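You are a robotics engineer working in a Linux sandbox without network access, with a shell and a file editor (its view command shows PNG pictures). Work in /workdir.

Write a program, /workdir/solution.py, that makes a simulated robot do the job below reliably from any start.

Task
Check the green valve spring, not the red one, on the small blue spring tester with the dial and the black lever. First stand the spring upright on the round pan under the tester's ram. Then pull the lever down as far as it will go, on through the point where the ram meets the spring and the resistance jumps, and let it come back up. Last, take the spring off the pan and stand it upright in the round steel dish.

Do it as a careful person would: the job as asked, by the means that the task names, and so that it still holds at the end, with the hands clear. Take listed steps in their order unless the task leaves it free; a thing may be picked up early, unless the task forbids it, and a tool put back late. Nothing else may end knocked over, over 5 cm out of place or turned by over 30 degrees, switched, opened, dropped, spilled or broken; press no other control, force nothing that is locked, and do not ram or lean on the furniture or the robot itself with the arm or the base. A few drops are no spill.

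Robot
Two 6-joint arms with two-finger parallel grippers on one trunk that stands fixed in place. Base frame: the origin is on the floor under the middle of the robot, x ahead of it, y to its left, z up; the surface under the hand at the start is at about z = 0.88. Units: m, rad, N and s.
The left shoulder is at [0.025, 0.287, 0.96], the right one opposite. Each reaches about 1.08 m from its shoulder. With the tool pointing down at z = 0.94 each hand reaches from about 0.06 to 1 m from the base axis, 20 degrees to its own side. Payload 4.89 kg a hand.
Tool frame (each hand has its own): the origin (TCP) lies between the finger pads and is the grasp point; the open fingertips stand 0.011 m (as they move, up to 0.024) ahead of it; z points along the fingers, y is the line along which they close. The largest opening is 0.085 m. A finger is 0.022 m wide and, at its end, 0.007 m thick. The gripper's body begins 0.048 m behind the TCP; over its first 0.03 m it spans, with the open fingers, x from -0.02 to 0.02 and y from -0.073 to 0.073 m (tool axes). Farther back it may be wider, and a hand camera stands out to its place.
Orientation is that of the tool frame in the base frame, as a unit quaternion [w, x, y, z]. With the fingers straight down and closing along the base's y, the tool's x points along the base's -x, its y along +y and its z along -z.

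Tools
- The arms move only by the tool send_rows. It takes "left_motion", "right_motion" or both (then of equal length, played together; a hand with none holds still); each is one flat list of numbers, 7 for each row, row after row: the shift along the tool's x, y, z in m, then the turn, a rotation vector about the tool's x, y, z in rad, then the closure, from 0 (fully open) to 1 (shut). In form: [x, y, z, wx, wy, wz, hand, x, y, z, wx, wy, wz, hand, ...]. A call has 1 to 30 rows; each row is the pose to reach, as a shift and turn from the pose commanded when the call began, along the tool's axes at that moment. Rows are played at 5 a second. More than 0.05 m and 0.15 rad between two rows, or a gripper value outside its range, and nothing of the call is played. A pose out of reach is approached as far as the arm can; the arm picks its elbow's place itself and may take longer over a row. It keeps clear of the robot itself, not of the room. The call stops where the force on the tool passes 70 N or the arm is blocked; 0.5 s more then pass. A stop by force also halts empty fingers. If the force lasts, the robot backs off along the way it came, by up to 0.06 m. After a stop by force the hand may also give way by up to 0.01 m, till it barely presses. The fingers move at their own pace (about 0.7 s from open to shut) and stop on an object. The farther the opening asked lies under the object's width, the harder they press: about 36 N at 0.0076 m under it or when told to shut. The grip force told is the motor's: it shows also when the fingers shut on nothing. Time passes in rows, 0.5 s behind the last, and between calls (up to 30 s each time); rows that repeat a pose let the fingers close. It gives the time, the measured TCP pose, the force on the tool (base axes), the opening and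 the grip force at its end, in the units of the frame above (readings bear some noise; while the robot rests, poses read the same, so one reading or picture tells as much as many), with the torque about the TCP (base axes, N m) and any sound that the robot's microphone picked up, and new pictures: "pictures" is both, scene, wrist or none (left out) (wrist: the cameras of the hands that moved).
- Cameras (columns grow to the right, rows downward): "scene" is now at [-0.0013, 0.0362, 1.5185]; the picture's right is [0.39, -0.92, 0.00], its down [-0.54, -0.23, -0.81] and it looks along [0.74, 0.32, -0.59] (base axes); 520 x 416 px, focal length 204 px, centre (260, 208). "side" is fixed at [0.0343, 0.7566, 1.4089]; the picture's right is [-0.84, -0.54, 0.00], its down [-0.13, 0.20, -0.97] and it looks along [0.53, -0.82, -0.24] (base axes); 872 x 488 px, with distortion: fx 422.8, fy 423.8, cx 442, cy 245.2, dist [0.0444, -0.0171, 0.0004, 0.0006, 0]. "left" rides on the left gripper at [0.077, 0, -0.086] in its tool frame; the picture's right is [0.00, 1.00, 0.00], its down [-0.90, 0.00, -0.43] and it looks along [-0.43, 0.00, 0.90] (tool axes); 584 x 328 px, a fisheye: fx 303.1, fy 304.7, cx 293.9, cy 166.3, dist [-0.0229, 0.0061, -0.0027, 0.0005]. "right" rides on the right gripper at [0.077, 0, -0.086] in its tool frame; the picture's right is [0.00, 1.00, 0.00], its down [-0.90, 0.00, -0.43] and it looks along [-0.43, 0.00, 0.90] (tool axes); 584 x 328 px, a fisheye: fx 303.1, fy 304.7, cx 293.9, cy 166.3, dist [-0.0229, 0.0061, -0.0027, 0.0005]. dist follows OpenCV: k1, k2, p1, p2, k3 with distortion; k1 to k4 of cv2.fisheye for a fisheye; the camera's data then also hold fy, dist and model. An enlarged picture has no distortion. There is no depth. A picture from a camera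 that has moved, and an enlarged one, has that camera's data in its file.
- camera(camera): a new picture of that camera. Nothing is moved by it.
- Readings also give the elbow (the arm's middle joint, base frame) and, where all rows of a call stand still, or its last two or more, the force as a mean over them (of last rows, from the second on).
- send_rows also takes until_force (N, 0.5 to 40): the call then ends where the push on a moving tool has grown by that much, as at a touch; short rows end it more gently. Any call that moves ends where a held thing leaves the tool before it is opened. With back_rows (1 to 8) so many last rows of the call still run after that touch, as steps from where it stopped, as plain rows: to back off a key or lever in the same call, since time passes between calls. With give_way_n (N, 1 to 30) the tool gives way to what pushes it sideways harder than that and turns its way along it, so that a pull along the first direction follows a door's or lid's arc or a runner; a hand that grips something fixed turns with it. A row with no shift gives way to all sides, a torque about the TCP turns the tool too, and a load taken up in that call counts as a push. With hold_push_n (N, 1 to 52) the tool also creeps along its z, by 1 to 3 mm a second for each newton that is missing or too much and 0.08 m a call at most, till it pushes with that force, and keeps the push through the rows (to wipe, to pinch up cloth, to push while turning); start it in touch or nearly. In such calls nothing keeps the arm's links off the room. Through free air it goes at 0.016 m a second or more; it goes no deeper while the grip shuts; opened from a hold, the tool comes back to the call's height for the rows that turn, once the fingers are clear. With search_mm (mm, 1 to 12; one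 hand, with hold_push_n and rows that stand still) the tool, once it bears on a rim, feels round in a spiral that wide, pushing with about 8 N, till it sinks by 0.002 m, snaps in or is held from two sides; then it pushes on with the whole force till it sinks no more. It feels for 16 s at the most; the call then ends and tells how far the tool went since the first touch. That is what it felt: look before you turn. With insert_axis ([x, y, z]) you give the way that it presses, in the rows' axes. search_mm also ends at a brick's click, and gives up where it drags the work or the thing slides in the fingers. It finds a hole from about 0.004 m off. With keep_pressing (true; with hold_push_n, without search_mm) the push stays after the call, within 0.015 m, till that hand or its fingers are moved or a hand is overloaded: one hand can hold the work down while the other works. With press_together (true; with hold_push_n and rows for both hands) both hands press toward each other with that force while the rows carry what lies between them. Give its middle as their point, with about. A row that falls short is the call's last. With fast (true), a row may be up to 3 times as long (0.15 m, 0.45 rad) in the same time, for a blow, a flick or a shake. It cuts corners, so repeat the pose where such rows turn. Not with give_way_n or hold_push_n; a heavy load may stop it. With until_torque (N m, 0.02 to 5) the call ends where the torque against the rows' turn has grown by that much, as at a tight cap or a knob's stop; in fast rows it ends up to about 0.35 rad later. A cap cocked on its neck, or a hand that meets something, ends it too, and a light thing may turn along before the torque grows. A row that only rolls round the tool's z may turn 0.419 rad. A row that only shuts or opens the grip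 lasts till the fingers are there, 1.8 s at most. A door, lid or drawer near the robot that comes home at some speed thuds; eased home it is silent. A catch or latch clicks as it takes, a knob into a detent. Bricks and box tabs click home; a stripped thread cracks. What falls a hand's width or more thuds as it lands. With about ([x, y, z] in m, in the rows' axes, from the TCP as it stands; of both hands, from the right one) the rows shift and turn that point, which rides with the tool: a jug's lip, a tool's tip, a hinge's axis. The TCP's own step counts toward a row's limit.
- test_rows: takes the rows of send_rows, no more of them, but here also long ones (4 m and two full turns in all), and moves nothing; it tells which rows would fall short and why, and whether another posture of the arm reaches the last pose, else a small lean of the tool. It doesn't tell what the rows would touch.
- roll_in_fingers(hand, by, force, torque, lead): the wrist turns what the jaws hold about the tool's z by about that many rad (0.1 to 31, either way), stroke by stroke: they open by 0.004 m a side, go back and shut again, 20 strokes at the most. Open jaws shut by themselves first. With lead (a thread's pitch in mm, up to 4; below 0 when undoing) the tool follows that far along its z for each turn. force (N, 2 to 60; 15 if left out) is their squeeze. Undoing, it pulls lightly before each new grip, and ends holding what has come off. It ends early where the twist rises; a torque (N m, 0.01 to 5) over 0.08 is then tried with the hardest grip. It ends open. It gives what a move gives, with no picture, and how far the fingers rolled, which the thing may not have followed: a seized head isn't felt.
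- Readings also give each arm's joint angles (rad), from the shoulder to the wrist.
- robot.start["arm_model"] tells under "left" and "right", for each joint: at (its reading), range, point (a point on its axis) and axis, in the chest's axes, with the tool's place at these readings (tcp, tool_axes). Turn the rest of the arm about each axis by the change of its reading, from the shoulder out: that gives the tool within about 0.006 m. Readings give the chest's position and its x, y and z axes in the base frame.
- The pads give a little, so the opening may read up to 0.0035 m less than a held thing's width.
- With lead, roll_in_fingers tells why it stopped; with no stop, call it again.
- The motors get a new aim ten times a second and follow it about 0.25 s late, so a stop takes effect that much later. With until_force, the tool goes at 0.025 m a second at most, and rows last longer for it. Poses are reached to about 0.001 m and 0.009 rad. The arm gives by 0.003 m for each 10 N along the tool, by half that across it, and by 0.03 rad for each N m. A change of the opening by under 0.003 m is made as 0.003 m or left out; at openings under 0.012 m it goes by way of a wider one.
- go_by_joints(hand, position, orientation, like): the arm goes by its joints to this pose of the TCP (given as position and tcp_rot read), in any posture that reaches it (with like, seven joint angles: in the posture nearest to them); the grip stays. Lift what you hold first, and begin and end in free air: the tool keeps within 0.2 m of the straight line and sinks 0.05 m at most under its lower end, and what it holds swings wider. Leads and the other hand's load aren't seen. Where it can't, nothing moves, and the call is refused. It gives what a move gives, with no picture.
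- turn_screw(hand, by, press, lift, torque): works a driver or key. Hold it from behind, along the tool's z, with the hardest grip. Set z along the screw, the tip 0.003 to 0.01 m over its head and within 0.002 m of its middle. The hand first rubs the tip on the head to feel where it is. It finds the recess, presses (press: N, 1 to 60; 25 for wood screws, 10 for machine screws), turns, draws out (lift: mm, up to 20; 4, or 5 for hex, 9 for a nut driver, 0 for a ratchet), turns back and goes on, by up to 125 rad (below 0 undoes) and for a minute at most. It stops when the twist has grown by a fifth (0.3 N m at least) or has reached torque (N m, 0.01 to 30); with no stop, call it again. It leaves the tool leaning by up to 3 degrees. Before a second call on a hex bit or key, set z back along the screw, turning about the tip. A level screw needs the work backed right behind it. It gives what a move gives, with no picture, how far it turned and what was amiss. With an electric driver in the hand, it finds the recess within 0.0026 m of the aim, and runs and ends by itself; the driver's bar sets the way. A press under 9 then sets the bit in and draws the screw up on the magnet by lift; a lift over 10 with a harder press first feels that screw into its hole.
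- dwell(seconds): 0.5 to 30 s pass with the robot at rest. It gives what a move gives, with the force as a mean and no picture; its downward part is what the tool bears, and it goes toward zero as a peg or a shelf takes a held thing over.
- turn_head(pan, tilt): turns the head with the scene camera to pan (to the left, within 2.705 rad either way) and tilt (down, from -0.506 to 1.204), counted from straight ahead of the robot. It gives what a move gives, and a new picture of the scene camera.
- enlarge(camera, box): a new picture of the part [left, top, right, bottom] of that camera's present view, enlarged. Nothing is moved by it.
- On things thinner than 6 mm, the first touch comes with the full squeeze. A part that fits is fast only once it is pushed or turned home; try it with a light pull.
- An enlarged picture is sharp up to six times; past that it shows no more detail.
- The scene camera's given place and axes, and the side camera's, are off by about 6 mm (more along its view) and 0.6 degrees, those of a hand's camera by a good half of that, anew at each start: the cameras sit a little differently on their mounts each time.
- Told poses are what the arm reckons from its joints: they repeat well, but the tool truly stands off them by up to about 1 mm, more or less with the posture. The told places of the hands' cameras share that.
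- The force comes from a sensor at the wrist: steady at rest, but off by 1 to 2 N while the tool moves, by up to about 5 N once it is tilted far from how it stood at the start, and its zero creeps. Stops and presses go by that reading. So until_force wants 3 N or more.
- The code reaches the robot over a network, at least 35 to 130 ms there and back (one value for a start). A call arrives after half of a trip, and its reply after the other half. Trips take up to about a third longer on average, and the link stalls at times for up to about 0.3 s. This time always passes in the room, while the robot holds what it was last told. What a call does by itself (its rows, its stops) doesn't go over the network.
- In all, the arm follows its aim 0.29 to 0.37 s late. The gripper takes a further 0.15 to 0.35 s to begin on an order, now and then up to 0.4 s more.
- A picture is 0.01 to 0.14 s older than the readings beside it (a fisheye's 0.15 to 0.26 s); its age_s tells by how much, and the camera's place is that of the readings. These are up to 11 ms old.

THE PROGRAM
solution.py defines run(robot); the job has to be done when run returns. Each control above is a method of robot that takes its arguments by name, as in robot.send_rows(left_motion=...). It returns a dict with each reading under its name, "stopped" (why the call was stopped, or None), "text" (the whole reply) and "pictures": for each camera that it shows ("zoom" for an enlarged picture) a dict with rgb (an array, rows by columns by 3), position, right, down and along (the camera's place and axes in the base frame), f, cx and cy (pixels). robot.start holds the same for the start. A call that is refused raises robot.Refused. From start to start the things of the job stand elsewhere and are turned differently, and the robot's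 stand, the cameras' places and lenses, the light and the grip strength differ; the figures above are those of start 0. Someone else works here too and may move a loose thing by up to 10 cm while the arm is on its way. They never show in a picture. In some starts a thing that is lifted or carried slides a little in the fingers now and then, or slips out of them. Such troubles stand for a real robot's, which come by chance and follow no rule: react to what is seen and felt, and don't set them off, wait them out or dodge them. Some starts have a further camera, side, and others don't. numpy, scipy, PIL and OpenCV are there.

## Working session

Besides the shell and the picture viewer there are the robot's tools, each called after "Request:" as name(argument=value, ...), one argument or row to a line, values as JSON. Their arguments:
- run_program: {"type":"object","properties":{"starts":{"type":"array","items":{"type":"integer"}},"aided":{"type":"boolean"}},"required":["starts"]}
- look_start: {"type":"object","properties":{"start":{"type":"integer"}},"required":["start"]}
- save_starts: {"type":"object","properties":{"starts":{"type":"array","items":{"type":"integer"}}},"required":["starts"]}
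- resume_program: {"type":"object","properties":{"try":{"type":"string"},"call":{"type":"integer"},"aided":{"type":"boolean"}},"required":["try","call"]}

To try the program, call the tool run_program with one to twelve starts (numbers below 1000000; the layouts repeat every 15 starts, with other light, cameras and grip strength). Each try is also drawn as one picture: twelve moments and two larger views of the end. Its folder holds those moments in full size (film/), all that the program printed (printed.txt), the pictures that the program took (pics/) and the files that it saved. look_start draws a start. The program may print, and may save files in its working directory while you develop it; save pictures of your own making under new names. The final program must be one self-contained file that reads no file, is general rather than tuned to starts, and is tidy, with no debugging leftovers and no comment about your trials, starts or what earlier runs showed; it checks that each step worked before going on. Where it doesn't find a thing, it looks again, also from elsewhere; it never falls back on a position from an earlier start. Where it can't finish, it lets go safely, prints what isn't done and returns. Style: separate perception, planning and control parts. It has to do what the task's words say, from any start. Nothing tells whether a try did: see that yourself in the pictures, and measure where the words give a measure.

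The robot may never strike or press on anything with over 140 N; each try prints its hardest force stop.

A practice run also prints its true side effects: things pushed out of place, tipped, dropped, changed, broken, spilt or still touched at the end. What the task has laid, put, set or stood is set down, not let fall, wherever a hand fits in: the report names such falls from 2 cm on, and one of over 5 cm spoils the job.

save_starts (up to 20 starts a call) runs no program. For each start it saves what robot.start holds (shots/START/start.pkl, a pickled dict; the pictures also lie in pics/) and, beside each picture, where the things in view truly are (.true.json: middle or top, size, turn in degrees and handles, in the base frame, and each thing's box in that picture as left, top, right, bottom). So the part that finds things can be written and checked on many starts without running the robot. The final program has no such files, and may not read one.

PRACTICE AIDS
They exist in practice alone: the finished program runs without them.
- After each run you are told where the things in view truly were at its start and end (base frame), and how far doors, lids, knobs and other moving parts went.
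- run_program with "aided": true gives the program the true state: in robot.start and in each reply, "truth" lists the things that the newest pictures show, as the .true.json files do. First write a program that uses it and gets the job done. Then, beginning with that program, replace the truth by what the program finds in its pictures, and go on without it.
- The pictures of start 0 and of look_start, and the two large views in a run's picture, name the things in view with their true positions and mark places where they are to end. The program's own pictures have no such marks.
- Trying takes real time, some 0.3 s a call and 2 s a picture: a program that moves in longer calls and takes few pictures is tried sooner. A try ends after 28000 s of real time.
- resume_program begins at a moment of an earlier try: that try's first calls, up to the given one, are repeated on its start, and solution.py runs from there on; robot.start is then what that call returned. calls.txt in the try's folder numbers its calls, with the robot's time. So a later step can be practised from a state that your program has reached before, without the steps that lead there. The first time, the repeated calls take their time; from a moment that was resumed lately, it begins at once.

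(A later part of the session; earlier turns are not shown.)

```bash
cd /workdir && cat src/c_perception.py src/c_things.py
```

```text
# ======================================================================================
# Perception
# ======================================================================================

BLUE, GREEN, RED, WOOD, STEEL, DARK, PLAIN = range(7)
MOUNT_CENTRE = pose_of(inverse(HAND_CAMERA)[:3, 3])  # a mount's turn leaves the fingers in place
MOUNT_SPREAD = (np.repeat([0.0004, 0.005], 3), np.repeat([0.006, 0.009], 3))  # hand, head
WORK_AREA = np.arange(-0.42, 0.33, 0.008), np.arange(-0.56, 0.56, 0.008)  # tester's frame


def in_work_area(point):
    return all(ticks[0] < value < ticks[-1] for ticks, value in zip(WORK_AREA, point))


def colour_maps(rgb, bench):
    """For every pixel, how much it looks like each of the colour classes (0 to 1).

    The picture's colour cast is judged from the given pixels, which mostly show the bench.
    """
    smooth = cv2.GaussianBlur(rgb.astype(np.float32), (0, 0), 0.8)
    red, green, blue = np.moveaxis(np.log(smooth + 6), -1, 0)
    light, warmth = (red + green) / 2, red - blue
    usual = np.interp(light, [2.4, 3.4, 4.4, 5.0, 5.3, 5.55], [0.7, 1.05, 0.9, 0.73, 0.55, 0.25])
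    warm = (warmth > 0.6 * usual) & (warmth < 2.1 * usual) & (red > green) & (light > 3.5)
    columns, rows = bench.T
    excess = (warmth - usual)[rows, columns][warm[rows, columns]]
    cast = np.clip(np.median(excess), -0.18, 0.22) if len(excess) > 50 else 0.08
    woodiness = warmth / np.maximum(usual + cast, 0.15)
    maps = np.zeros(rgb.shape[:2] + (PLAIN + 1,), np.float32)
    maps[..., BLUE] = ramp(-warmth, 0.2, 0.45) * ramp(blue - green, 0.0, 0.1)
    maps[..., GREEN] = (ramp(np.minimum(green - red, green - blue + 0.05), 0.08, 0.25)
                        * ramp(green, 2.2, 2.5))
    maps[..., RED] = (ramp(red - green, 0.6, 0.85) * ramp(green - blue, 0.4, 0.25)
                      * ramp(red, 3.2, 3.6))
    maps[..., WOOD] = (ramp(woodiness, 0.45, 0.65) * ramp(woodiness, 1.6, 1.35)
                       * ramp(green - blue, 0.05, 0.15) * ramp(red - green, -0.05, -0.01)
                       * ramp(red, 2.8, 3.2))
    maps[..., DARK] = ramp(np.maximum(light, blue), 4.2, 3.6)
    maps[..., STEEL] = (ramp(woodiness, 0.65, 0.4) * ramp(light, 3.0, 3.6)
                        * (1 - maps[..., BLUE]) * (1 - maps[..., GREEN]))
    return maps


class View:
    """One picture with its camera; the mount is a correction of the camera's told pose."""

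    def __init__(self, picture, camera, mount=np.zeros(6), tool=None, opening=None, arms=()):
        self.camera, self.tool, self.opening, self.arms = camera, tool, opening, arms
        self.rgb = np.asarray(picture["rgb"])
        self.size = np.array(self.rgb.shape[1::-1])
        axes = np.column_stack([picture["right"], picture["down"], picture["along"]])
        self.told = pose_of(picture["position"], Rotation.from_matrix(axes).as_matrix())
        self.focal = np.array([picture["f"], picture.get("fy", picture["f"])], float)
        self.centre = np.array([picture["cx"], picture["cy"]], float) - 0.5
        self.fisheye = picture["dist"] if picture.get("model") == "fisheye" else None
        self.remount(mount)

    def remount(self, mount):
        self.pose = self.told @ MOUNT_CENTRE @ nudge(mount) @ inverse(MOUNT_CENTRE)
        self.eye = self.pose[:3, 3]

    def _bend(self, angle):
        return 1 + sum(k * angle ** (2 * n + 2) for n, k in enumerate(self.fisheye))

    def project(self, points):
        local = (points - self.eye) @ self.pose[:3, :3]
        flat = local[..., :2] / np.maximum(local[..., 2:], 1e-4)
        if self.fisheye is not None:
            radius = np.linalg.norm(flat, axis=-1, keepdims=True) + 1e-9
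            angle = np.arctan(radius)
            flat = flat * angle * self._bend(angle) / radius
        return flat * self.focal + self.centre

    def rays(self, pixels):
        flat = (pixels - self.centre) / self.focal
        if self.fisheye is not None:
            angle = bent = np.linalg.norm(flat, axis=-1, keepdims=True) + 1e-9
            for _ in range(6):
                angle = bent / self._bend(angle)
            flat = flat * np.tan(angle) / bent
        local = np.concatenate([flat, np.ones_like(flat[..., :1])], -1)
        return unit(local) @ self.pose[:3, :3].T

    def at_height(self, pixels, height):
        rays = self.rays(pixels)
        return self.eye + rays * (height - self.eye[2]) / np.minimum(rays[..., 2:], -1e-6)

    def pixels_per_metre(self, point):
        return self.focal[0] / max((point - self.eye) @ self.pose[:3, 2], 0.02)

    def sample(self, image, pixels):
        """Values of an image between its pixels; zero outside of it."""
        where = np.moveaxis(pixels[..., ::-1], -1, 0)
        planes = np.moveaxis(np.atleast_3d(image), -1, 0)
        values = [ndimage.map_coordinates(plane, where, order=1) for plane in planes]
        return np.stack(values, -1) if image.ndim == 3 else values[0]

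    def cover(self, clouds):
        """An image that is 1 where any of the convex clouds of points shows."""
        image = np.zeros(self.rgb.shape[:2], np.uint8)
        for cloud in clouds:
            pixels = np.clip(self.project(cloud), -5000, 5000).astype(np.int32)
            cv2.fillConvexPoly(image, cv2.convexHull(pixels), 1)
        return image.astype(np.float32)

    @cached_property
    def free(self):
        """An image that is 1 where neither the camera's own fingers nor the arms are in the way."""
        fingers = [] if self.tool is None else finger_boxes(self.opening)
        clouds = [apply(self.tool, box.skin(0.05)) for box in fingers]
        clouds += [centre + radius * unit(lattice(*[(-1, 0, 1)] * 3))
                   for arm in self.arms for centre, radius in zip(arm.centres, arm.radii)
                   if (centre - self.eye) @ self.pose[:3, 2] > radius]
        return 1 - cv2.dilate(self.cover(clouds), np.ones((7, 7)))

    @cached_property
    def maps(self):
        pixels = lattice(*[np.arange(0, length, 5) for length in self.size])
        reach = np.linalg.norm(self.at_height(pixels, BENCH_HEIGHT)[:, :2], axis=1)
        return colour_maps(self.rgb, pixels[(reach > 0.48) & (reach < 0.85)])

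    @cached_property
    def tone(self):
        return np.log(cv2.GaussianBlur(self.rgb.astype(np.float32), (0, 0), 1.0) + 25)


# ---- Fitting the outline of a model to the edges in pictures --------------------------

def outline_piece(points, tangents, outward, colour=PLAIN, inside=True):
    """Rows of point, tangent and outward direction, with the colour in- or outside."""
    points, tangents, outward = np.broadcast_arrays(points, tangents, outward)
    tags = np.tile([colour, 1 if inside else -1], (len(points), 1))
    return np.hstack([points, tangents, outward, tags])


def circle_outline(centre, axis, radius, count, **colour):
    axes = axes_along(axis) @ turn(Z, np.arange(count) * 2 * np.pi / count)
    return outline_piece(centre + radius * axes[:, :, 0], axes[:, :, 1], axes[:, :, 0], **colour)


def end_outline(circle, outward, eye):
    """The arc of a rod's end circle that is part of the rod's silhouette."""
    sight = eye - circle[:, :3]
    return circle[(dot(circle[:, 6:9], sight) > 0) != (sight @ outward > 0)]


def grazing_normals(rod, eye):
    """The two surface normals of a rod along which it is seen edge-on."""
    axis = unit(rod.end - rod.start)
    toward = eye - rod.start - axis * ((eye - rod.start) @ axis)
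    opening = np.arccos(min(rod.radius / np.linalg.norm(toward), 1))
    return turn(axis, [opening, -opening]) @ unit(toward)


def side_outline(rod, normal, count, **colour):
    points = np.linspace(rod.start, rod.end, count + 2)[1:-1] + rod.radius * normal
    return outline_piece(points, unit(rod.end - rod.start), normal, **colour)


def rod_outline(rod, eye, count, **colour):
    return np.vstack([side_outline(rod, n, count, **colour) for n in grazing_normals(rod, eye)])


def box_outline(box, fillet, eye, count, **colour):
    """The silhouette of a box with rounded edges."""
    corners = np.array([box.low, box.high]) + [[fillet], [-fillet]]
    pieces = []
    for along, first, second in product(range(3), (0, 1), (0, 1)):
        others = [axis for axis in range(3) if axis != along]
        ends = corners.copy()
        ends[:, others] = corners[[first, second], others]
        edge = Rod(ends[0], ends[1], fillet)
        for normal in grazing_normals(edge, eye):
            if np.all(normal[others] * [2 * first - 1, 2 * second - 1] > 0):
                pieces.append(side_outline(edge, normal, count, **colour))
    return np.vstack(pieces)


def unhidden(outline, solids, eye):
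    """The part of an outline that the solids do not hide from the eye."""
    sight = unit(eye - outline[:, :3])[:, None] * np.arange(0.003, 0.25, 0.004)[:, None]
    return outline[nearest(solids, outline[:, None, :3] + sight).min(1) > -0.0012]


def match_edges(view, pose, outline, reach):
    """Look across the outline for edges: points, normals, pixels found and their weights."""
    points = outline[:, :3]
    pixels = view.project(apply(pose, points))
    ahead, out = (view.project(apply(pose, points + 1e-4 * outline[:, i:i + 3])) - pixels
                  for i in (3, 6))
    normals = unit(ahead[:, ::-1] * [1, -1])
    normals *= np.where(dot(normals, out) < 0, -1, 1)[:, None]
    shown = view.sample(view.free, pixels) > 0.5
    points, pixels, normals, tags = points[shown], pixels[shown], normals[shown], outline[shown, 9:]
    reach = int(np.clip(reach * view.pixels_per_metre(pose[:3, 3]), 2, 60))
    steps = np.arange(-reach - 3, reach + 4)
    probes = np.clip(pixels[:, None] + steps[:, None] * normals[:, None], 0, view.size - 1)
    tone = view.sample(view.tone, probes)
    contrast = np.linalg.norm(tone[:, 4:-2] - tone[:, 2:-4], axis=-1)
    rows, colours = np.arange(len(points)), tags[:, 0].astype(int)
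    colour = view.sample(view.maps, probes)[rows, :, colours]
    expected = np.clip((colour[:, :-6] - colour[:, 6:]) * tags[:, 1:], 0, 1)
    contrast *= np.where(colours[:, None] == PLAIN, 1, expected)
    best = np.argmax(np.sqrt(contrast) * (1 - 0.5 * (steps[3:-3] / reach) ** 2), axis=1)
    around = np.clip(best[:, None] + np.arange(-1, 2), 0, 2 * reach)
    mass = contrast[rows[:, None], around] ** 2 + 1e-9
    offsets = dot(mass, around - reach) / mass.sum(1)
    weights = ramp(contrast[rows, best], 0.04, 0.16)
    return points, normals, pixels + offsets[:, None] * normals, weights


def fit_outline(views, outline, place, spread, reaches, mounts=None):
    """Move a model till its outline lies on edges; gives its pose and the share that does.

    outline(eye) is in the model's frame, place(values) is its pose, and spread tells how
    far each value may be from zero. The mounts, if given, are refined along with it.
    """
    cameras = sorted({view.camera for view in views}) if mounts is not None else []
    count = len(spread)
    spread = np.concatenate([spread] + [MOUNT_SPREAD[name == "scene"] for name in cameras])
    values = prior = np.concatenate([np.zeros(count)] + [mounts[name] for name in cameras])

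    def set_up(trial):
        for index, name in enumerate(cameras):
            mounts[name] = trial[count + 6 * index:][:6]
        for view in views if cameras else ():
            view.remount(mounts[view.camera])
        return place(trial[:count])

    def misses(trial):
        pose = set_up(trial)
        return np.concatenate([dot(view.project(apply(pose, points)) - found, normals)
                               for view, (points, normals, found, _) in zip(views, matches)])

    for reach in reaches:
        pose = set_up(values)
        matches = [match_edges(view, pose, outline(apply(inverse(pose), [view.eye])[0]), reach)
                   for view in views]
        weights = np.concatenate([match[3] for match in matches])
        if len(weights) < 12:
            return pose, 0.0
        scale = np.concatenate([np.full(len(match[3]), view.pixels_per_metre(pose[:3, 3]))
                                for view, match in zip(views, matches)])
        tolerance = np.maximum(0.3 * reach * scale, 0.8)
        slopes = np.column_stack([misses(values + step) for step in np.diag(spread * 1e-3)])
        slopes = (slopes - misses(values)[:, None]) / 1e-3
        for _ in range(4):
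            miss = misses(values)
            trust = 0.2 * weights / (tolerance ** 2 + miss ** 2)
            values = values - spread * np.linalg.solve(
                slopes.T @ (trust[:, None] * slopes) + np.eye(len(values)),
                slopes.T @ (trust * miss) + (values - prior) / spread)
    on_edge = np.abs(misses(values)) < np.maximum(0.0008 * scale, 1.3)
    return set_up(values), float(np.mean(weights * on_edge))


def pad_outline():
    """The edges of both open finger pads that the hand's camera sees, in the tool frame."""
    (under, inner, back), (top, outer, tip) = OPEN_PAD.low, OPEN_PAD.high
    edges = [((under, inner, back), (under, inner, tip - 0.004), -X - Y, DARK),
             ((under + 0.003, inner, tip), (top - 0.003, inner, tip), Z - Y, DARK),
             ((top, inner, back), (top, outer, back), -Z, PLAIN)]
    return np.vstack([side_outline(Rod(side * start, side * end, 0), side * out, 10, colour=colour)
                      for side in (X + Y + Z, X - Y + Z) for start, end, out, colour in edges])


def fit_hand_mount(views):
    """How a hand's camera is shifted on its mount, from its views of the open fingers."""
    view, tool = copy(views[-1]), views[-1].tool
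    view.rgb, view.tool = np.max([each.rgb for each in views], axis=0), None
    view.remount(np.zeros(6))
    edges = pad_outline()
    silhouette = edges[edges[:, 9] == DARK]
    rough, _ = fit_outline([view], lambda eye: silhouette, lambda shift: tool @ pose_of(shift),
                           [0.01] * 3, [0.011, 0.008, 0.005, 0.003, 0.002, 0.001])
    pose, quality = fit_outline([view], lambda eye: edges, lambda shift: rough @ pose_of(shift),
                                [0.003] * 3, [0.002, 0.0012, 0.0006, 0.0004])
    return np.append((tool - pose)[:3, 3] @ view.told[:3, :3], np.zeros(3)), quality


# ---- The tester -----------------------------------------------------------------------

def ram_outline(eye):
    return np.vstack([end_outline(circle_outline(centre, Z, RAM_FOOT.radius, 32), outward, eye)
                      for centre, outward in ((RAM_FOOT.end, Z), (RAM_FOOT.start, -Z))])


def tester_outline(eye):
    plate = np.array([PLATE.low, PLATE.high])
    corners = np.array([[plate[i, 0], plate[j, 1], 0] for i, j in ((0, 0), (0, 1), (1, 1), (1, 0))])
    pieces = [box_outline(BASE, CASTING_FILLET, eye, 8, colour=BLUE),
              box_outline(HEAD, CASTING_FILLET, eye, 8, colour=BLUE),
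              circle_outline(DIAL.end, DIAL.end - DIAL.start, DIAL_FACE_RADIUS, 24),
              circle_outline(PAN.end, Z, PAN.radius, 32), ram_outline(eye)]
    for start, end in zip(corners, np.roll(corners, -1, axis=0)):
        outward = unit(np.cross(Z, end - start))
< truncated lines 297-446 >
...elect([(on_cap | on_foot) & lying, on_cap, on_foot & ~central],
                          [5 + central, 2 + (across < CAP_HOLE_RADIUS), 4 * (height < 1e-4)], 1)
        return parts, shown

    def score(self, poses):
        parts, shown = self.parts(poses)
        return np.sum(self.gains[parts, np.arange(len(self.rays))] * shown, axis=1)

    def climb(self, place, values, steps):
        """The best pose near the given values, by ever finer grids, with its score."""
        grid = lattice(*[np.arange(-2, 3) * step if step else [0] for step in steps])
        for scale in (1, 0.5, 0.25, 0.1):
            scores = self.score(place(values + scale * grid))
            values = values + scale * grid[scores.argmax()]
        return values, scores.max()

    def convinced(self, pose):
        """Whether enough painted coil shows there, and little paint beside it."""
        parts, shown = self.parts(pose[None])
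        coil = (shown & (parts == 1))[0]
        paint = self.painted[coil].sum()
        area = paint * self.cell * np.sum((pose[:3, 3] - self.view.eye) ** 2)
        return (area > 6e-5 and paint > 0.2 * coil.sum() and paint > 0.5 * self.painted.sum()
                and self.score(pose[None])[0] > 0.1 * shown.sum())


def spring_outline(eye):
    cap = circle_outline(SPRING_LENGTH * Z, Z, SPRING_RADIUS, 40)
    foot = circle_outline(0 * Z, Z, SPRING_RADIUS, 32, colour=DARK)
    coil = Rod(SPRING_DISC * Z, (SPRING_LENGTH - SPRING_DISC) * Z, COIL_RADIUS)
    pieces = [end_outline(cap, Z, eye), end_outline(foot, -Z, eye)]
    if eye[2] > SPRING_LENGTH + 0.02:
        pieces[0] = np.vstack([cap, circle_outline(SPRING_LENGTH * Z, Z, CAP_HOLE_RADIUS, 12)])
    if eye[2] < -0.02:
        pieces[1] = np.vstack([circle_outline(0 * Z, Z, radius, 26)
                               for radius in (SPRING_RADIUS, FOOT_HOLE_RADIUS)])
    if np.hypot(*eye[:2]) > 2 * SPRING_RADIUS:
        pieces.append(rod_outline(coil, eye, 10))
    return np.vstack(pieces)


def resting_poses(values, tester, solids):
    """Spring poses for rows of x and y of its middle, its heading and its tilt."""
    axes = turn(Z, values[..., 2]) @ turn(Y, values[..., 3])
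    middle = values[..., :3] * [1, 1, 0] + (tester[2, 3] + 0.1) * Z
    drop = np.minimum(trace(solids, middle, -Z), 0.1)
    rise = np.where(is_lying(axes), LYING_HEIGHT, SPRING_LENGTH / 2)
    middle = middle + (rise - drop)[..., None] * Z
    return pose_of(middle - axes[..., 2] * SPRING_LENGTH / 2, axes)


def paint_blobs(view, paint):
    """The middle pixels of the larger patches of a paint, largest first."""
    mask = (view.maps[..., paint] * view.free > 0.4).astype(np.uint8)
    count, labels = cv2.connectedComponents(cv2.dilate(mask, np.ones((9, 9))))
    areas = ndimage.sum_labels(mask, labels, np.arange(1, count))
    return [np.array(ndimage.center_of_mass(mask, labels, index + 1))[::-1]
            for index in np.argsort(-areas)[:5] if areas[index] > 8]


def spring_candidates(view, paint, tester, solids):
    """For the first patch of the paint that is a spring: each stance's pose, score and fit."""
    def place(values):
        return resting_poses(values, tester, solids)

    stances = [[(0, 0)], [(0, np.pi)]]
    stances += [[(heading + change, np.pi / 2) for change in (-0.26, 0, 0.26)]
                for heading in np.arange(4) * np.pi / 4]
    offsets = lattice(*[np.linspace(-0.018, 0.018, 5)] * 2)
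    for blob in paint_blobs(view, paint):
        middles = [view.at_height(blob, tester[2, 3] + support + 0.022)
                   for support in (0, PAN_SEAT.end[2])]
        local = apply(inverse(tester), middles)
        if not in_work_area(local[0]) and BASE.distance(local[1]) > 0.06:
            continue
        middles = middles if BASE.distance(local[1]) < 0.06 else middles[:1]
        evidence = SpringEvidence(view, paint, middles[-1], solids)
        fits = []
        for middle, stance in product(middles, stances):
            starts = np.array([(*spot, *way) for spot in middle[:2] + offsets for way in stance])
            start = starts[evidence.score(place(starts)).argmax()]
            fits.append(evidence.climb(place, start, [0.005, 0.005, 0.15 * (len(stance) > 1), 0]))
        best, top_score = max(fits, key=lambda fit: fit[1])
        if evidence.convinced(place(best)):
            return [(*fit_spring(view, place, each, solids), share * score / top_score)
                    for values, score in fits if score > 0.6 * top_score
                    for each, share in either_end(view, place, values)]
    return []


def rim_shine(view, spring):
    """How bright the picture is where the steel rim of the cap would be."""
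    rings = np.vstack([circle_outline(height * Z, Z, SPRING_RADIUS, 40)
                       for height in SPRING_LENGTH + np.linspace(-0.006, 0.002, 7)])
    facing = dot(rings[:, 6:9], unit(apply(inverse(spring), [view.eye]) - rings[:, :3]))
    pixels = view.project(apply(spring, rings[facing >= np.percentile(facing, 72), :3]))
    shine = view.sample(view.rgb[..., 2] * (1 - view.maps[..., WOOD]) * view.free, pixels)
    return np.percentile(shine, 92) + 10


def either_end(view, place, values):
    """A lying spring's values both ways round, each with how well its rims agree."""
    if not is_lying(place(values)):
        return [(values, 1.0)]
    both = values, values + [0, 0, np.pi, 0]
    shines = np.array([rim_shine(view, place(each)) for each in both])
    return [(each, share) for each, share in zip(both, shines / shines.max()) if share > 0.6]


def fit_spring(view, place, values, solids):
    """A spring's pose refined on the part of its outline that shows, and how well that fits."""
    guess = place(values)
    outline = spring_outline(apply(inverse(guess), [view.eye])[0])
    outline = outline[is_unscreened(view, apply(guess, outline[:, :3]), solids)]
    return fit_outline([view], lambda eye: outline, lambda change: place(values + [*change, 0]),
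                       [0.002, 0.002, 0.05], [0.003, 0.002, 0.0012])


def right_way_round(view, spring, solids):
    """The pose as it is or end for end, if the hole in the nearer end tells cap from foot."""
    def hole_fit(radius):
        edge = circle_outline(SPRING_LENGTH * Z, Z, radius, 24)
        return fit_outline([view], lambda eye: edge, lambda shift: facing @ pose_of(shift),
                           [0.001] * 3, [0.0012, 0.0008])[1]

    slant = unit(view.eye - spring_middle(spring)) @ spring[:3, 2]
    facing = spring if slant > 0 else spring @ UPSIDE_DOWN
    end = apply(facing, [SPRING_LENGTH * Z])
    if (abs(slant) < 0.5 or view.pixels_per_metre(end[0]) < 1300
            or not is_unscreened(view, end, solids)):
        return spring
    narrow, wide = map(hole_fit, (CAP_HOLE_RADIUS, FOOT_HOLE_RADIUS))
    return facing @ UPSIDE_DOWN if wide > 0.62 else facing if narrow > wide + 0.4 else spring


def find_spring(view, paint, tester, solids, expected=None):
    """The pose of the spring of that paint in any stance, or None, and how well it fits."""
    def likelihood(candidate):
        pose, quality, score = candidate
        as_expected = expected is not None and is_same_stance(pose, expected, 0.012)
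        usual = np.interp(pose[2, 2], [-1, 0, 1], [0.7, 1, 1.25])
        return score * np.sqrt(quality + 0.1) * usual * (1 + 0.5 * as_expected)

    candidates = spring_candidates(view, paint, tester, solids)
    if not candidates:
        return None, 0
    pose, quality, _ = max(candidates, key=likelihood)
    expected = pose if expected is None else expected
    if not is_lying(pose) and is_same_stance(pose @ UPSIDE_DOWN, expected, 0.012):
        pose = pose @ UPSIDE_DOWN
    if expected is not pose and is_same_stance(pose, expected, 0.03):
        middle, (x, y, z) = spring_middle(expected), expected[:3, 2]
        start = np.array([*middle[:2], np.arctan2(y, x), np.arctan2(np.hypot(x, y), z)])
        again = fit_spring(view, lambda row: resting_poses(row, tester, solids), start, solids)
        pose, quality = again if again[1] > quality + 0.03 else (pose, quality)
    return right_way_round(view, pose, solids), quality


def find_spring_by_outline(view, expected):
    """A spring's pose close to the expected one, for views that show no paint, or None."""
    pose, quality = fit_outline([view], spring_outline, lambda by: shifted(expected, [*by, 0]),
                                [0.003, 0.003], [0.005, 0.003, 0.002, 0.0012])
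    return pose if quality > 0.64 else None


def is_unscreened(view, points, solids):
    sights = points - view.eye
    return trace(solids, view.eye, unit(sights)) > np.linalg.norm(sights, axis=1) - 0.008


def is_in_sight(view, spring, solids):
    """Whether most of a spring would show in the view."""
    points = apply(spring, SPRING.skin(0.02))
    in_frame = view.sample(view.free, view.project(points))
    return np.mean(is_unscreened(view, points, solids) * in_frame) > 0.55


def between_fingers(held):
    """A spring's pose in the tool frame, squared up as the flat pads make it."""
    axis = unit(held[:3, 2] * (Y if is_held_by_ends(held) else X + Z))
    side = X if is_held_by_ends(held) else Y
    axes = np.column_stack([np.cross(side, axis), side, axis])
    return pose_of(spring_middle(held) * (X + Z) - axis * SPRING_LENGTH / 2, axes)


def find_slid_spring(view, expected):
    """A held spring's pose in the tool frame, by its outline alone, if its cap has moved."""
    def poses_with_cap_at(cap):
        x, _, z = HAND_CAMERA[:3, 3] - cap
        return pose_of(cap, np.array([expected[:3, :3], turn(Y, np.arctan2(x, z))])) @ under_cap

    def fit(guess):
        return fit_outline([view], spring_outline, lambda by: view.tool @ shifted(guess, by),
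                           [0.003] * 3, [0.003, 0.002, 0.001, 0.0007])

    under_cap, ticks = pose_of(-SPRING_LENGTH * Z), np.arange(-0.025, 0.026, 0.005)
    if fit(expected)[1] > 0.85:
        return None
    guesses = np.vstack([poses_with_cap_at(cap) for cap in lattice(ticks, [0], ticks)])
    pose, quality = max(map(fit, filter(is_between_pads, guesses)), key=lambda found: found[1])
    held = between_fingers(inverse(view.tool) @ pose)
    moved = np.linalg.norm((held - expected) @ [0, 0, SPRING_LENGTH, 1]) > 0.014
    return held if moved and quality > 0.8 else None


def find_held_spring(view, expected):
    """The green spring's pose in the tool frame, near the expected one, or None."""
    tool, centre = view.tool, pose_of(spring_middle(expected))

    def place(values):
        slide = pose_of(values[..., :3], turn(Y, values[..., 3]))
        return tool @ centre @ slide @ inverse(centre) @ expected

    fingers = [Group(tool, finger_boxes(view.opening))]
    evidence = SpringEvidence(view, GREEN, (tool @ centre)[:3, 3], fingers, cap_gain=0.1)
    slides = np.linspace(-0.021, 0.021, 15)
    starts = lattice(slides, [0], slides, [*np.linspace(-0.9, 0.9, 13), np.pi])
    scores = evidence.score(place(starts))
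    guesses = [np.zeros(4)]
    for _ in range(3):
        start = starts[scores.argmax()]
        guesses.append(evidence.climb(place, start, [0.002, 0.002, 0.002, 0.06])[0])
        scores[np.abs(starts - start) @ [1, 0, 1, 0.03] < 0.012] = -np.inf
    fits = [fit_outline([view], spring_outline, lambda change: place(guess + change),
                        [0.003, 0.003, 0.003, 0.08], [0.003, 0.002, 0.001, 0.0007])
            for guess in guesses]
    fits = [(pose, quality) for pose, quality in fits
            if quality > 0.4 and evidence.convinced(pose) and is_between_pads(inverse(tool) @ pose)]
    if not fits:
        return find_slid_spring(view, expected)
    pose, _ = max(fits, key=lambda fit: fit[1] * evidence.score(fit[0][None])[0]
                  * (1 + 0.2 * is_same_stance(fit[0], tool @ expected, 0.004)))
    return between_fingers(inverse(tool) @ right_way_round(view, pose, fingers))


# ---- Everything else on the bench -----------------------------------------------------

class Clutter:
    """The room that other things may take up: all that hides the bench top's wood.

    Each sighting is a view with the point clouds of the known things in it, which count
    as see-through. What lies behind the work area is taken to be solid.
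    """
    CELL = 0.01

    def __init__(self, tester, sightings):
        self.tester = tester
        ticks = [np.arange(-0.5, 0.32, self.CELL), np.arange(-0.7, 0.7, self.CELL),
                 np.arange(0, 0.36, self.CELL)]
        self.corner = np.array([tick[0] for tick in ticks])
        cells = apply(tester, lattice(*ticks)).reshape(*map(len, ticks), 3)
        clear = np.zeros(cells.shape[:3], bool)
        for view, known in sightings:
            see_through = cv2.dilate(view.cover(known), np.ones((7, 7))) > 0
            bare = (view.maps[..., WOOD] > 0.5) | see_through
            bare = cv2.morphologyEx(bare.astype(np.float32), cv2.MORPH_OPEN, np.ones((5, 5)))
            clear |= view.sample(bare * view.free, view.project(cells)) > 0.5
        self.wood = ndimage.binary_opening(clear[..., 0], np.ones((3, 3)), border_value=1)
        clear[..., 0] = self.wood
        on_bench = np.cumsum(self.wood[:, np.abs(ticks[1]) < 0.3].mean(1) > 0.5) > 2
        self.front = ticks[0][on_bench.argmax()] - 2.5 * self.CELL
        taken = (np.cumsum(clear, axis=2) == 0) & on_bench[:, None, None]
        breadth = ndimage.maximum_filter(ndimage.distance_transform_edt(taken[..., 0]), 5)
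        taken &= ticks[2] < 4 * self.CELL * breadth[..., None]  # nothing tall stands on a sliver
        taken[..., 1:] |= taken[..., :-1].copy()
        footprints = cv2.morphologyEx(np.uint8(taken[..., 0]), cv2.MORPH_CLOSE, np.ones((5, 5)))
        machines = cv2.morphologyEx(footprints, cv2.MORPH_OPEN, np.ones((13, 13))) > 0
        taken[machines] = True
        taken[:-3, :, 4:20] |= machines[3:, :, None]  # knobs and handles stand out at the front
        self.gaps = (ndimage.distance_transform_edt(~taken) - 0.5) * self.CELL

    def _indices(self, points):
        local = (points - self.tester[:3, 3]) @ self.tester[:3, :3]
        return local, np.moveaxis((local - self.corner) / self.CELL, -1, 0)

    def distance(self, points):
        local, indices = self._indices(points)
        inside = np.clip(indices.T, 0, np.array(self.gaps.shape) - 1).T
        gaps = np.hypot(ndimage.map_coordinates(self.gaps, inside, order=1),
                        np.linalg.norm(indices - inside, axis=0) * self.CELL)
        return np.minimum(gaps, room_behind(local[..., 2]) - local[..., 0])

    def inland(self, points):
        """How far each point is behind the bench's front edge."""
        return self._indices(points)[0][..., 0] - self.front

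    def elbow_room(self, points):
        """How far the bare bench top reaches round each point."""
        room = ndimage.distance_transform_edt(self.wood) * self.CELL
        return ndimage.map_coordinates(room, self._indices(points)[1][:2], order=1)
```

```bash
cd /workdir && cat src/c_perception.py src/c_things.py | sed -n 295,448p
```

```text
    for start, end in zip(corners, np.roll(corners, -1, axis=0)):
        outward = unit(np.cross(Z, end - start))
        pieces.append(side_outline(Rod(start, end, 0), outward, 8, colour=WOOD, inside=False))
    return unhidden(np.vstack(pieces), TESTER_BODY + TESTER_LEVER, eye)


def spot_tester(view):
    """The rough pose of the tester from its pattern of blue and not blue, or None."""
    blue = cv2.GaussianBlur(view.maps[..., BLUE], (0, 0), 0.7)
    white = view.maps[..., STEEL] * (1 - view.maps[..., DARK])
    top, front = BASE.high[2], BASE.low[0]
    groups = [(blue, [(x, y, top) for x in (-0.05, -0.02, 0.01, 0.04) for y in (-0.053, 0.053)]
               + [(front, y, z) for y in (-0.05, 0.05) for z in (0.025, 0.055)]),
              (blue, [(HEAD.low[0], y, z) for y in (-0.015, 0.015) for z in (0.232, 0.25, 0.268)]),
              (white, [DIAL.end + (0, y, z) for y in (-0.014, 0.014) for z in (-0.01, 0.008)]),
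              (white, [PAN.end + (x, y, 0) for x in (-0.02, 0) for y in (-0.018, 0.018)]),
              (1 - blue, [(x, y, 0) for x in (-0.075, -0.03) for y in (-0.11, -0.08, 0.08, 0.11)]
               + [(-0.08, y, 0) for y in (-0.04, 0.04)] + [(0, 0, 0.175)]
               + [(x, y, z) for x, z in ((0, 0.23), (0.05, 0.28)) for y in (-0.06, 0.06)])]
    seeds = lattice(np.arange(-0.4, 1.3, 0.008), np.arange(-1.2, 1.2, 0.008),
                    BENCH_HEIGHT + np.linspace(-0.06, 0.06, 7))
    near_blue = cv2.dilate(blue, np.ones((5, 5)))
    for image, point in ((near_blue, 0.25 * Z), (white, PAN.end),
                         (cv2.dilate(near_blue, np.ones((15, 15))), PAN.end)):
        seeds = seeds[view.sample(image, view.project(seeds + point)) > 0.5]
    best, best_score = None, 0.7
    for swing in np.arange(-70, 71, 7) * DEG if len(seeds) else ():
        poses = pose_of(seeds, turn(Z, np.arctan2(seeds[:, 1], seeds[:, 0]) + swing))
        shares = [view.sample(image, view.project(apply(poses, points))).mean(-1)
                  for image, points in groups]
        scores = np.prod(shares, axis=0) ** 0.4 - 0.5 * np.abs(seeds[:, 2] - BENCH_HEIGHT)
        if scores.max() > best_score:
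            best, best_score = poses[scores.argmax()], scores.max()
    return best


def fit_tester(views, guess, reaches, mounts=None):
    """The tester's pose and how well it fits; this can calibrate the cameras too."""
    def place(values):
        return guess @ pose_of(values[:3], turn(Z, values[3]))
    return fit_outline(views, tester_outline, place, [0.03, 0.03, 0.03, 0.3], reaches, mounts)



def find_lever(view, tester):
    """How far down the lever is, going by the foot of the ram that it drives, or None."""
    def fit(drop):
        return fit_outline([view], ram_outline, lambda shift: tester @ pose_of(shift - drop * Z),
                           [0.001, 0.001, 0.004], [0.003, 0.002, 0.001])

    pose, quality = max(map(fit, np.linspace(0, RAM_TRAVEL, 11)), key=lambda found: found[1])
    return (tester - pose)[2, 3] / RAM_TRAVEL * LEVER_TRAVEL if quality > 0.7 else None


# ---- The dish -------------------------------------------------------------------------

DISH_RING = turn(Z, np.arange(24) * np.pi / 12)[:, :, 0]
DISH_MOUTH = np.vstack([DISH_RING * radius + DISH_HEIGHT * Z for radius in (0.02, 0.045, 0.065)])
DISH_RIM = circle_outline(DISH_HEIGHT * Z, Z, DISH_RADIUS, 72)


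def dish_likeness(view, tester, spots):
    """For each spot, how well the view shows a round of steel there with wood about it."""
    around = DISH_RING * (DISH_RADIUS + 0.014) + DISH_HEIGHT * Z / 2
    seen = view.free * (1 - view.cover([apply(tester, box.skin(0.05)) for box in (PLATE, BASE)]))
    steel, wood = np.maximum(view.maps[..., STEEL], view.maps[..., GREEN]), view.maps[..., WOOD]
    scores = 1.0 * (unit(view.eye - spots - DISH_HEIGHT * Z)[:, 2] > 0.3)  # none at a grazing angle
    for image, mask, points in ((steel, view.free, DISH_MOUTH), (wood, seen, around)):
        pixels = view.project(spots[:, None] + points)
        shown = view.sample(mask, pixels).mean(1)
        scores *= view.sample(image * mask, pixels).mean(1) / np.maximum(shown, 0.5)
    return scores


def find_dish(view, tester, known=None):
    """The middle of the dish, or None."""
    def fit(guess, reaches):
        return fit_outline([view], lambda eye: DISH_RIM, lambda shift: pose_of(guess + [*shift, 0]),
                           [0.02, 0.02], reaches)

    spots = lattice(*WORK_AREA, [0])
    roomy = (PLATE.distance(spots) > DISH_FLOOR_RADIUS - 0.02) & (spots[:, 0] < PLATE.high[0])
    spots = apply(tester, spots[roomy])
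    if known is not None:
        spots = spots[np.linalg.norm(spots - known, axis=1) < 0.14]
    likeness = dish_likeness(view, tester, spots)
    if likeness.max() < 0.55:
        return None
    guess = spots[likeness.argmax()]
    fits = [fit(guess, [0.014, 0.009, 0.005, 0.003])]
    starts = [guess, *(guess + 0.009 * DISH_RING[::4])]
    starts += [] if known is None else [np.array([*known[:2], guess[2]])]
    fits += [fit(start, [0.005, 0.004, 0.003]) for start in starts]
    poses, qualities = map(np.array, zip(*fits))
    shown = view.sample(view.free, view.project(apply(poses, DISH_RIM[:, :3]))).mean(1)
    scores = dish_likeness(view, tester, poses[:, :3, 3]) * qualities * shown
    needed = 0.45 if known is None else 0.33
    return poses[scores.argmax(), :3, 3] if scores.max() > needed else None


def is_dish_gone(view, dish):
    """Whether bare wood shows where the dish's mouth should be."""
    pixels = view.project(dish + DISH_MOUTH)
    shown = view.sample(view.free, pixels).mean()
    wood = view.sample(view.free * view.maps[..., WOOD], pixels).mean()
    return unit(view.eye - dish - DISH_HEIGHT * Z)[2] > 0.3 and wood > max(0.4 * shown, 0.1)


# ---- The springs ----------------------------------------------------------------------

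class SpringEvidence:
    """Scores poses of a spring by casting the rays of a patch of pixels at them."""

    def __init__(self, view, paint, middle, solids, cap_gain=0.5):
        half = 0.055 * view.pixels_per_metre(middle)
        pixels = view.project(middle) + lattice(*[np.linspace(-half, half, 44)] * 2)
        pixels = pixels[view.sample(view.free, pixels) > 0.5]
        self.view, self.rays = view, view.rays(pixels)
        self.cell = (2 * half / 43 / view.focal[0]) ** 2
        self.depth = trace(solids, view.eye, self.rays) + 0.004
        maps = view.sample(view.maps, pixels)
        self.painted = maps[:, paint]
        black = maps[:, DARK] * (1 - maps[:, WOOD])
        coil = 2 * self.painted - (1 - self.painted) * (1 - black)
        cap = (1 + cap_gain) * maps[:, STEEL] * (1 - self.painted) - 1
        mirror = 0.2 * (1 - maps[:, WOOD]) - 0.1 - 2 * self.painted
        foot = 1.3 * black * (1 - self.painted) - 1
        hole = 3 * np.maximum(maps[:, DARK], self.painted) - 0.5
        sole = np.maximum(cap, foot)
        self.gains = np.float32([foot, coil, cap, hole, sole, mirror, np.maximum(mirror, coil)])

    def parts(self, poses):
        """For each pose and ray, the part that it meets and whether that shows.

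        0 is the foot's rim, 1 the coil, 2 the cap, 3 its hole and 4 the foot's sole. 5 is
        either end of a lying spring, which may mirror the bench, and 6 that end's middle.
        """
        eye = rotate(np.swapaxes(poses[:, :3, :3], 1, 2), self.view.eye - poses[:, :3, 3])
        ex, ey, ez = eye.T[:, :, None].astype(np.float32)
        dx, dy, dz = np.moveaxis((self.rays @ poses[:, :3, :3]).astype(np.float32), -1, 0)
        flat = dx ** 2 + dy ** 2 + 1e-9
        closest = -(ex * dx + ey * dy) / flat
        inside = SPRING_RADIUS ** 2 - (ex + closest * dx) ** 2 - (ey + closest * dy) ** 2
        half = np.sqrt(np.maximum(inside, 0) / flat)
        ends = -ez / (dz + 1e-9), (SPRING_LENGTH - ez) / (dz + 1e-9)
        entry = np.maximum(closest - half, np.minimum(*ends))
        shown = (entry < np.minimum(closest + half, np.maximum(*ends))) & (entry < self.depth)
        height = ez + entry * dz
        across = np.hypot(ex + entry * dx, ey + entry * dy)
        on_cap, on_foot = height > SPRING_LENGTH - SPRING_DISC, height < SPRING_DISC
        lying, central = is_lying(poses)[:, None], across < FOOT_HOLE_RADIUS
        parts = np.select([(on_cap | on_foot) & lying, on_cap, on_foot & ~central],
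                          [5 + central, 2 + (across < CAP_HOLE_RADIUS), 4 * (height < 1e-4)], 1)
        return parts, shown
```

```bash
cd /workdir && cat src/c_world.py src/c_zeyes.py
```

```text
@dataclass
class World:
    """What is known of the bench. A thing that has not been found is None."""
    tester: np.ndarray
    clutter: Clutter = None
    dish: np.ndarray = None
    dish_sure: bool = False
    green: np.ndarray = None
    reds: tuple = ()  # every place where a red spring was seen
    lever: float = 0.0

    def supports(self):
        """The things that a spring can stand on or be hidden by."""
        dish = [] if self.dish is None else [Group(pose_of(self.dish), DISH)]
        return [Group(self.tester, TESTER_BODY + (PAN_SEAT,))] + dish

    def obstacles(self):
        """All but the lever and the green spring, which the hand has to close in on."""
        bench = Box((-2, -2, 0), (2, 2, self.tester[2, 3]))
        return self.supports() + [Group(red, [SPRING]) for red in self.reds] + [bench, self.clutter]

    def clouds(self):
        """Convex clouds of points that cover the known things."""
        placed = [(self.tester, TESTER_BODY), (self.tester @ lever_swing(self.lever), TESTER_LEVER),
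                  *((spring, [SPRING]) for spring in (self.green, *self.reds)),
                  (None if self.dish is None else pose_of(self.dish), DISH)]
        return [apply(pose, solid.skin(0.02))
                for pose, solids in placed if pose is not None for solid in solids]

    def update(self, view, holding=False):
        """Take in what a view shows of the loose things; tells whether the green one shows."""
        dish = find_dish(view, self.tester, self.dish)
        if dish is not None:
            self.dish, self.dish_sure = dish, True
        elif self.dish_sure:
            self.dish_sure = not is_dish_gone(view, self.dish)
        red, quality = find_spring(view, RED, self.tester, self.supports())
        if red is not None:
            others = [old for old in self.reds
                      if np.linalg.norm(spring_middle(old) - spring_middle(red)) > 0.035]
            if quality > 0.6 or len(others) == len(self.reds):
                self.reds = (*others, red)
        if holding:
            return False
        green, _ = find_spring(view, GREEN, self.tester, self.supports(), self.green)
        self.green = self.green if green is None else green
        return green is not None


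class Eyes:
    """Takes pictures and keeps the corrections of the cameras' mounts."""

    def __init__(self, robot, hands):
        self.robot, self.hands = robot, hands
        self.mounts = {name: np.zeros(6) for name in ("scene", "left", "right")}
        self.head = View(robot.start["pictures"]["scene"], "scene")

    def _view(self, camera, box, **in_the_way):
        if box is None:
            picture = self.robot.camera(camera=camera)["pictures"][camera]
        else:
            box = [int(edge) for edge in box]
            picture = self.robot.enlarge(camera=camera, box=box)["pictures"]["zoom"]
        return View(picture, camera, self.mounts[camera], **in_the_way)

    def from_hand(self, hand, wide=False):
        """The hand camera's whole picture, or its middle square enlarged."""
        height, width = self.robot.start["pictures"][hand.name]["rgb"].shape[:2]
        box = None if wide else [(width - height) / 2, 0, (width + height) / 2, height]
        return self._view(hand.name, box, tool=hand.pose, opening=hand.opening)

    def turn_head(self, pan, tilt):
        reply = self.robot.turn_head(pan=float(pan), tilt=float(np.clip(tilt, 0, 1.2)))
        self.head = View(reply["pictures"]["scene"], "scene")
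        return self.head

    def face(self, point):
        x, y, z = point - self.head.eye
        self.turn_head(np.arctan2(y, x), np.arctan2(-z, np.hypot(x, y)))

    def frame(self, points):
        """The box of the head camera's picture in which the points show."""
        pixels = np.clip(self.head.project(points), 0, self.head.size)
        return [*pixels.min(0), *pixels.max(0)]

    def from_head(self, box=None):
        return self._view("scene", box, arms=[hand.balls() for hand in self.hands])

    def overview(self, tester):
        corners = apply(tester, lattice([-0.38, 0.12], [-0.48, 0.48], [0, 0.15]))
        return self.from_head(self.frame(corners))

    def search_tester(self):
        """The tester's pose to a centimetre or two, from the head camera, or None."""
        start_pan = np.arctan2(self.head.pose[1, 2], self.head.pose[0, 2])
        for turn_by, tilt in [(None, None), *product((0, 0.6, -0.6, 1.2, -1.2), (0.6, 0.35))]:
            view = self.head if turn_by is None else self.turn_head(start_pan + turn_by, tilt)
            guess = spot_tester(view)
            if guess is None:
                continue
            self.face(apply(guess, [(-0.1, 0, 0.05)])[0])
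            about = apply(guess, lattice([-0.16, 0.16], [-0.2, 0.2], [0, 0.33]))
            closer = self._view("scene", self.frame(about))
            tester, quality = fit_tester([closer], guess, [0.03, 0.02, 0.012, 0.008, 0.005])
            if quality > 0.5:
                return tester, closer
        return None
```

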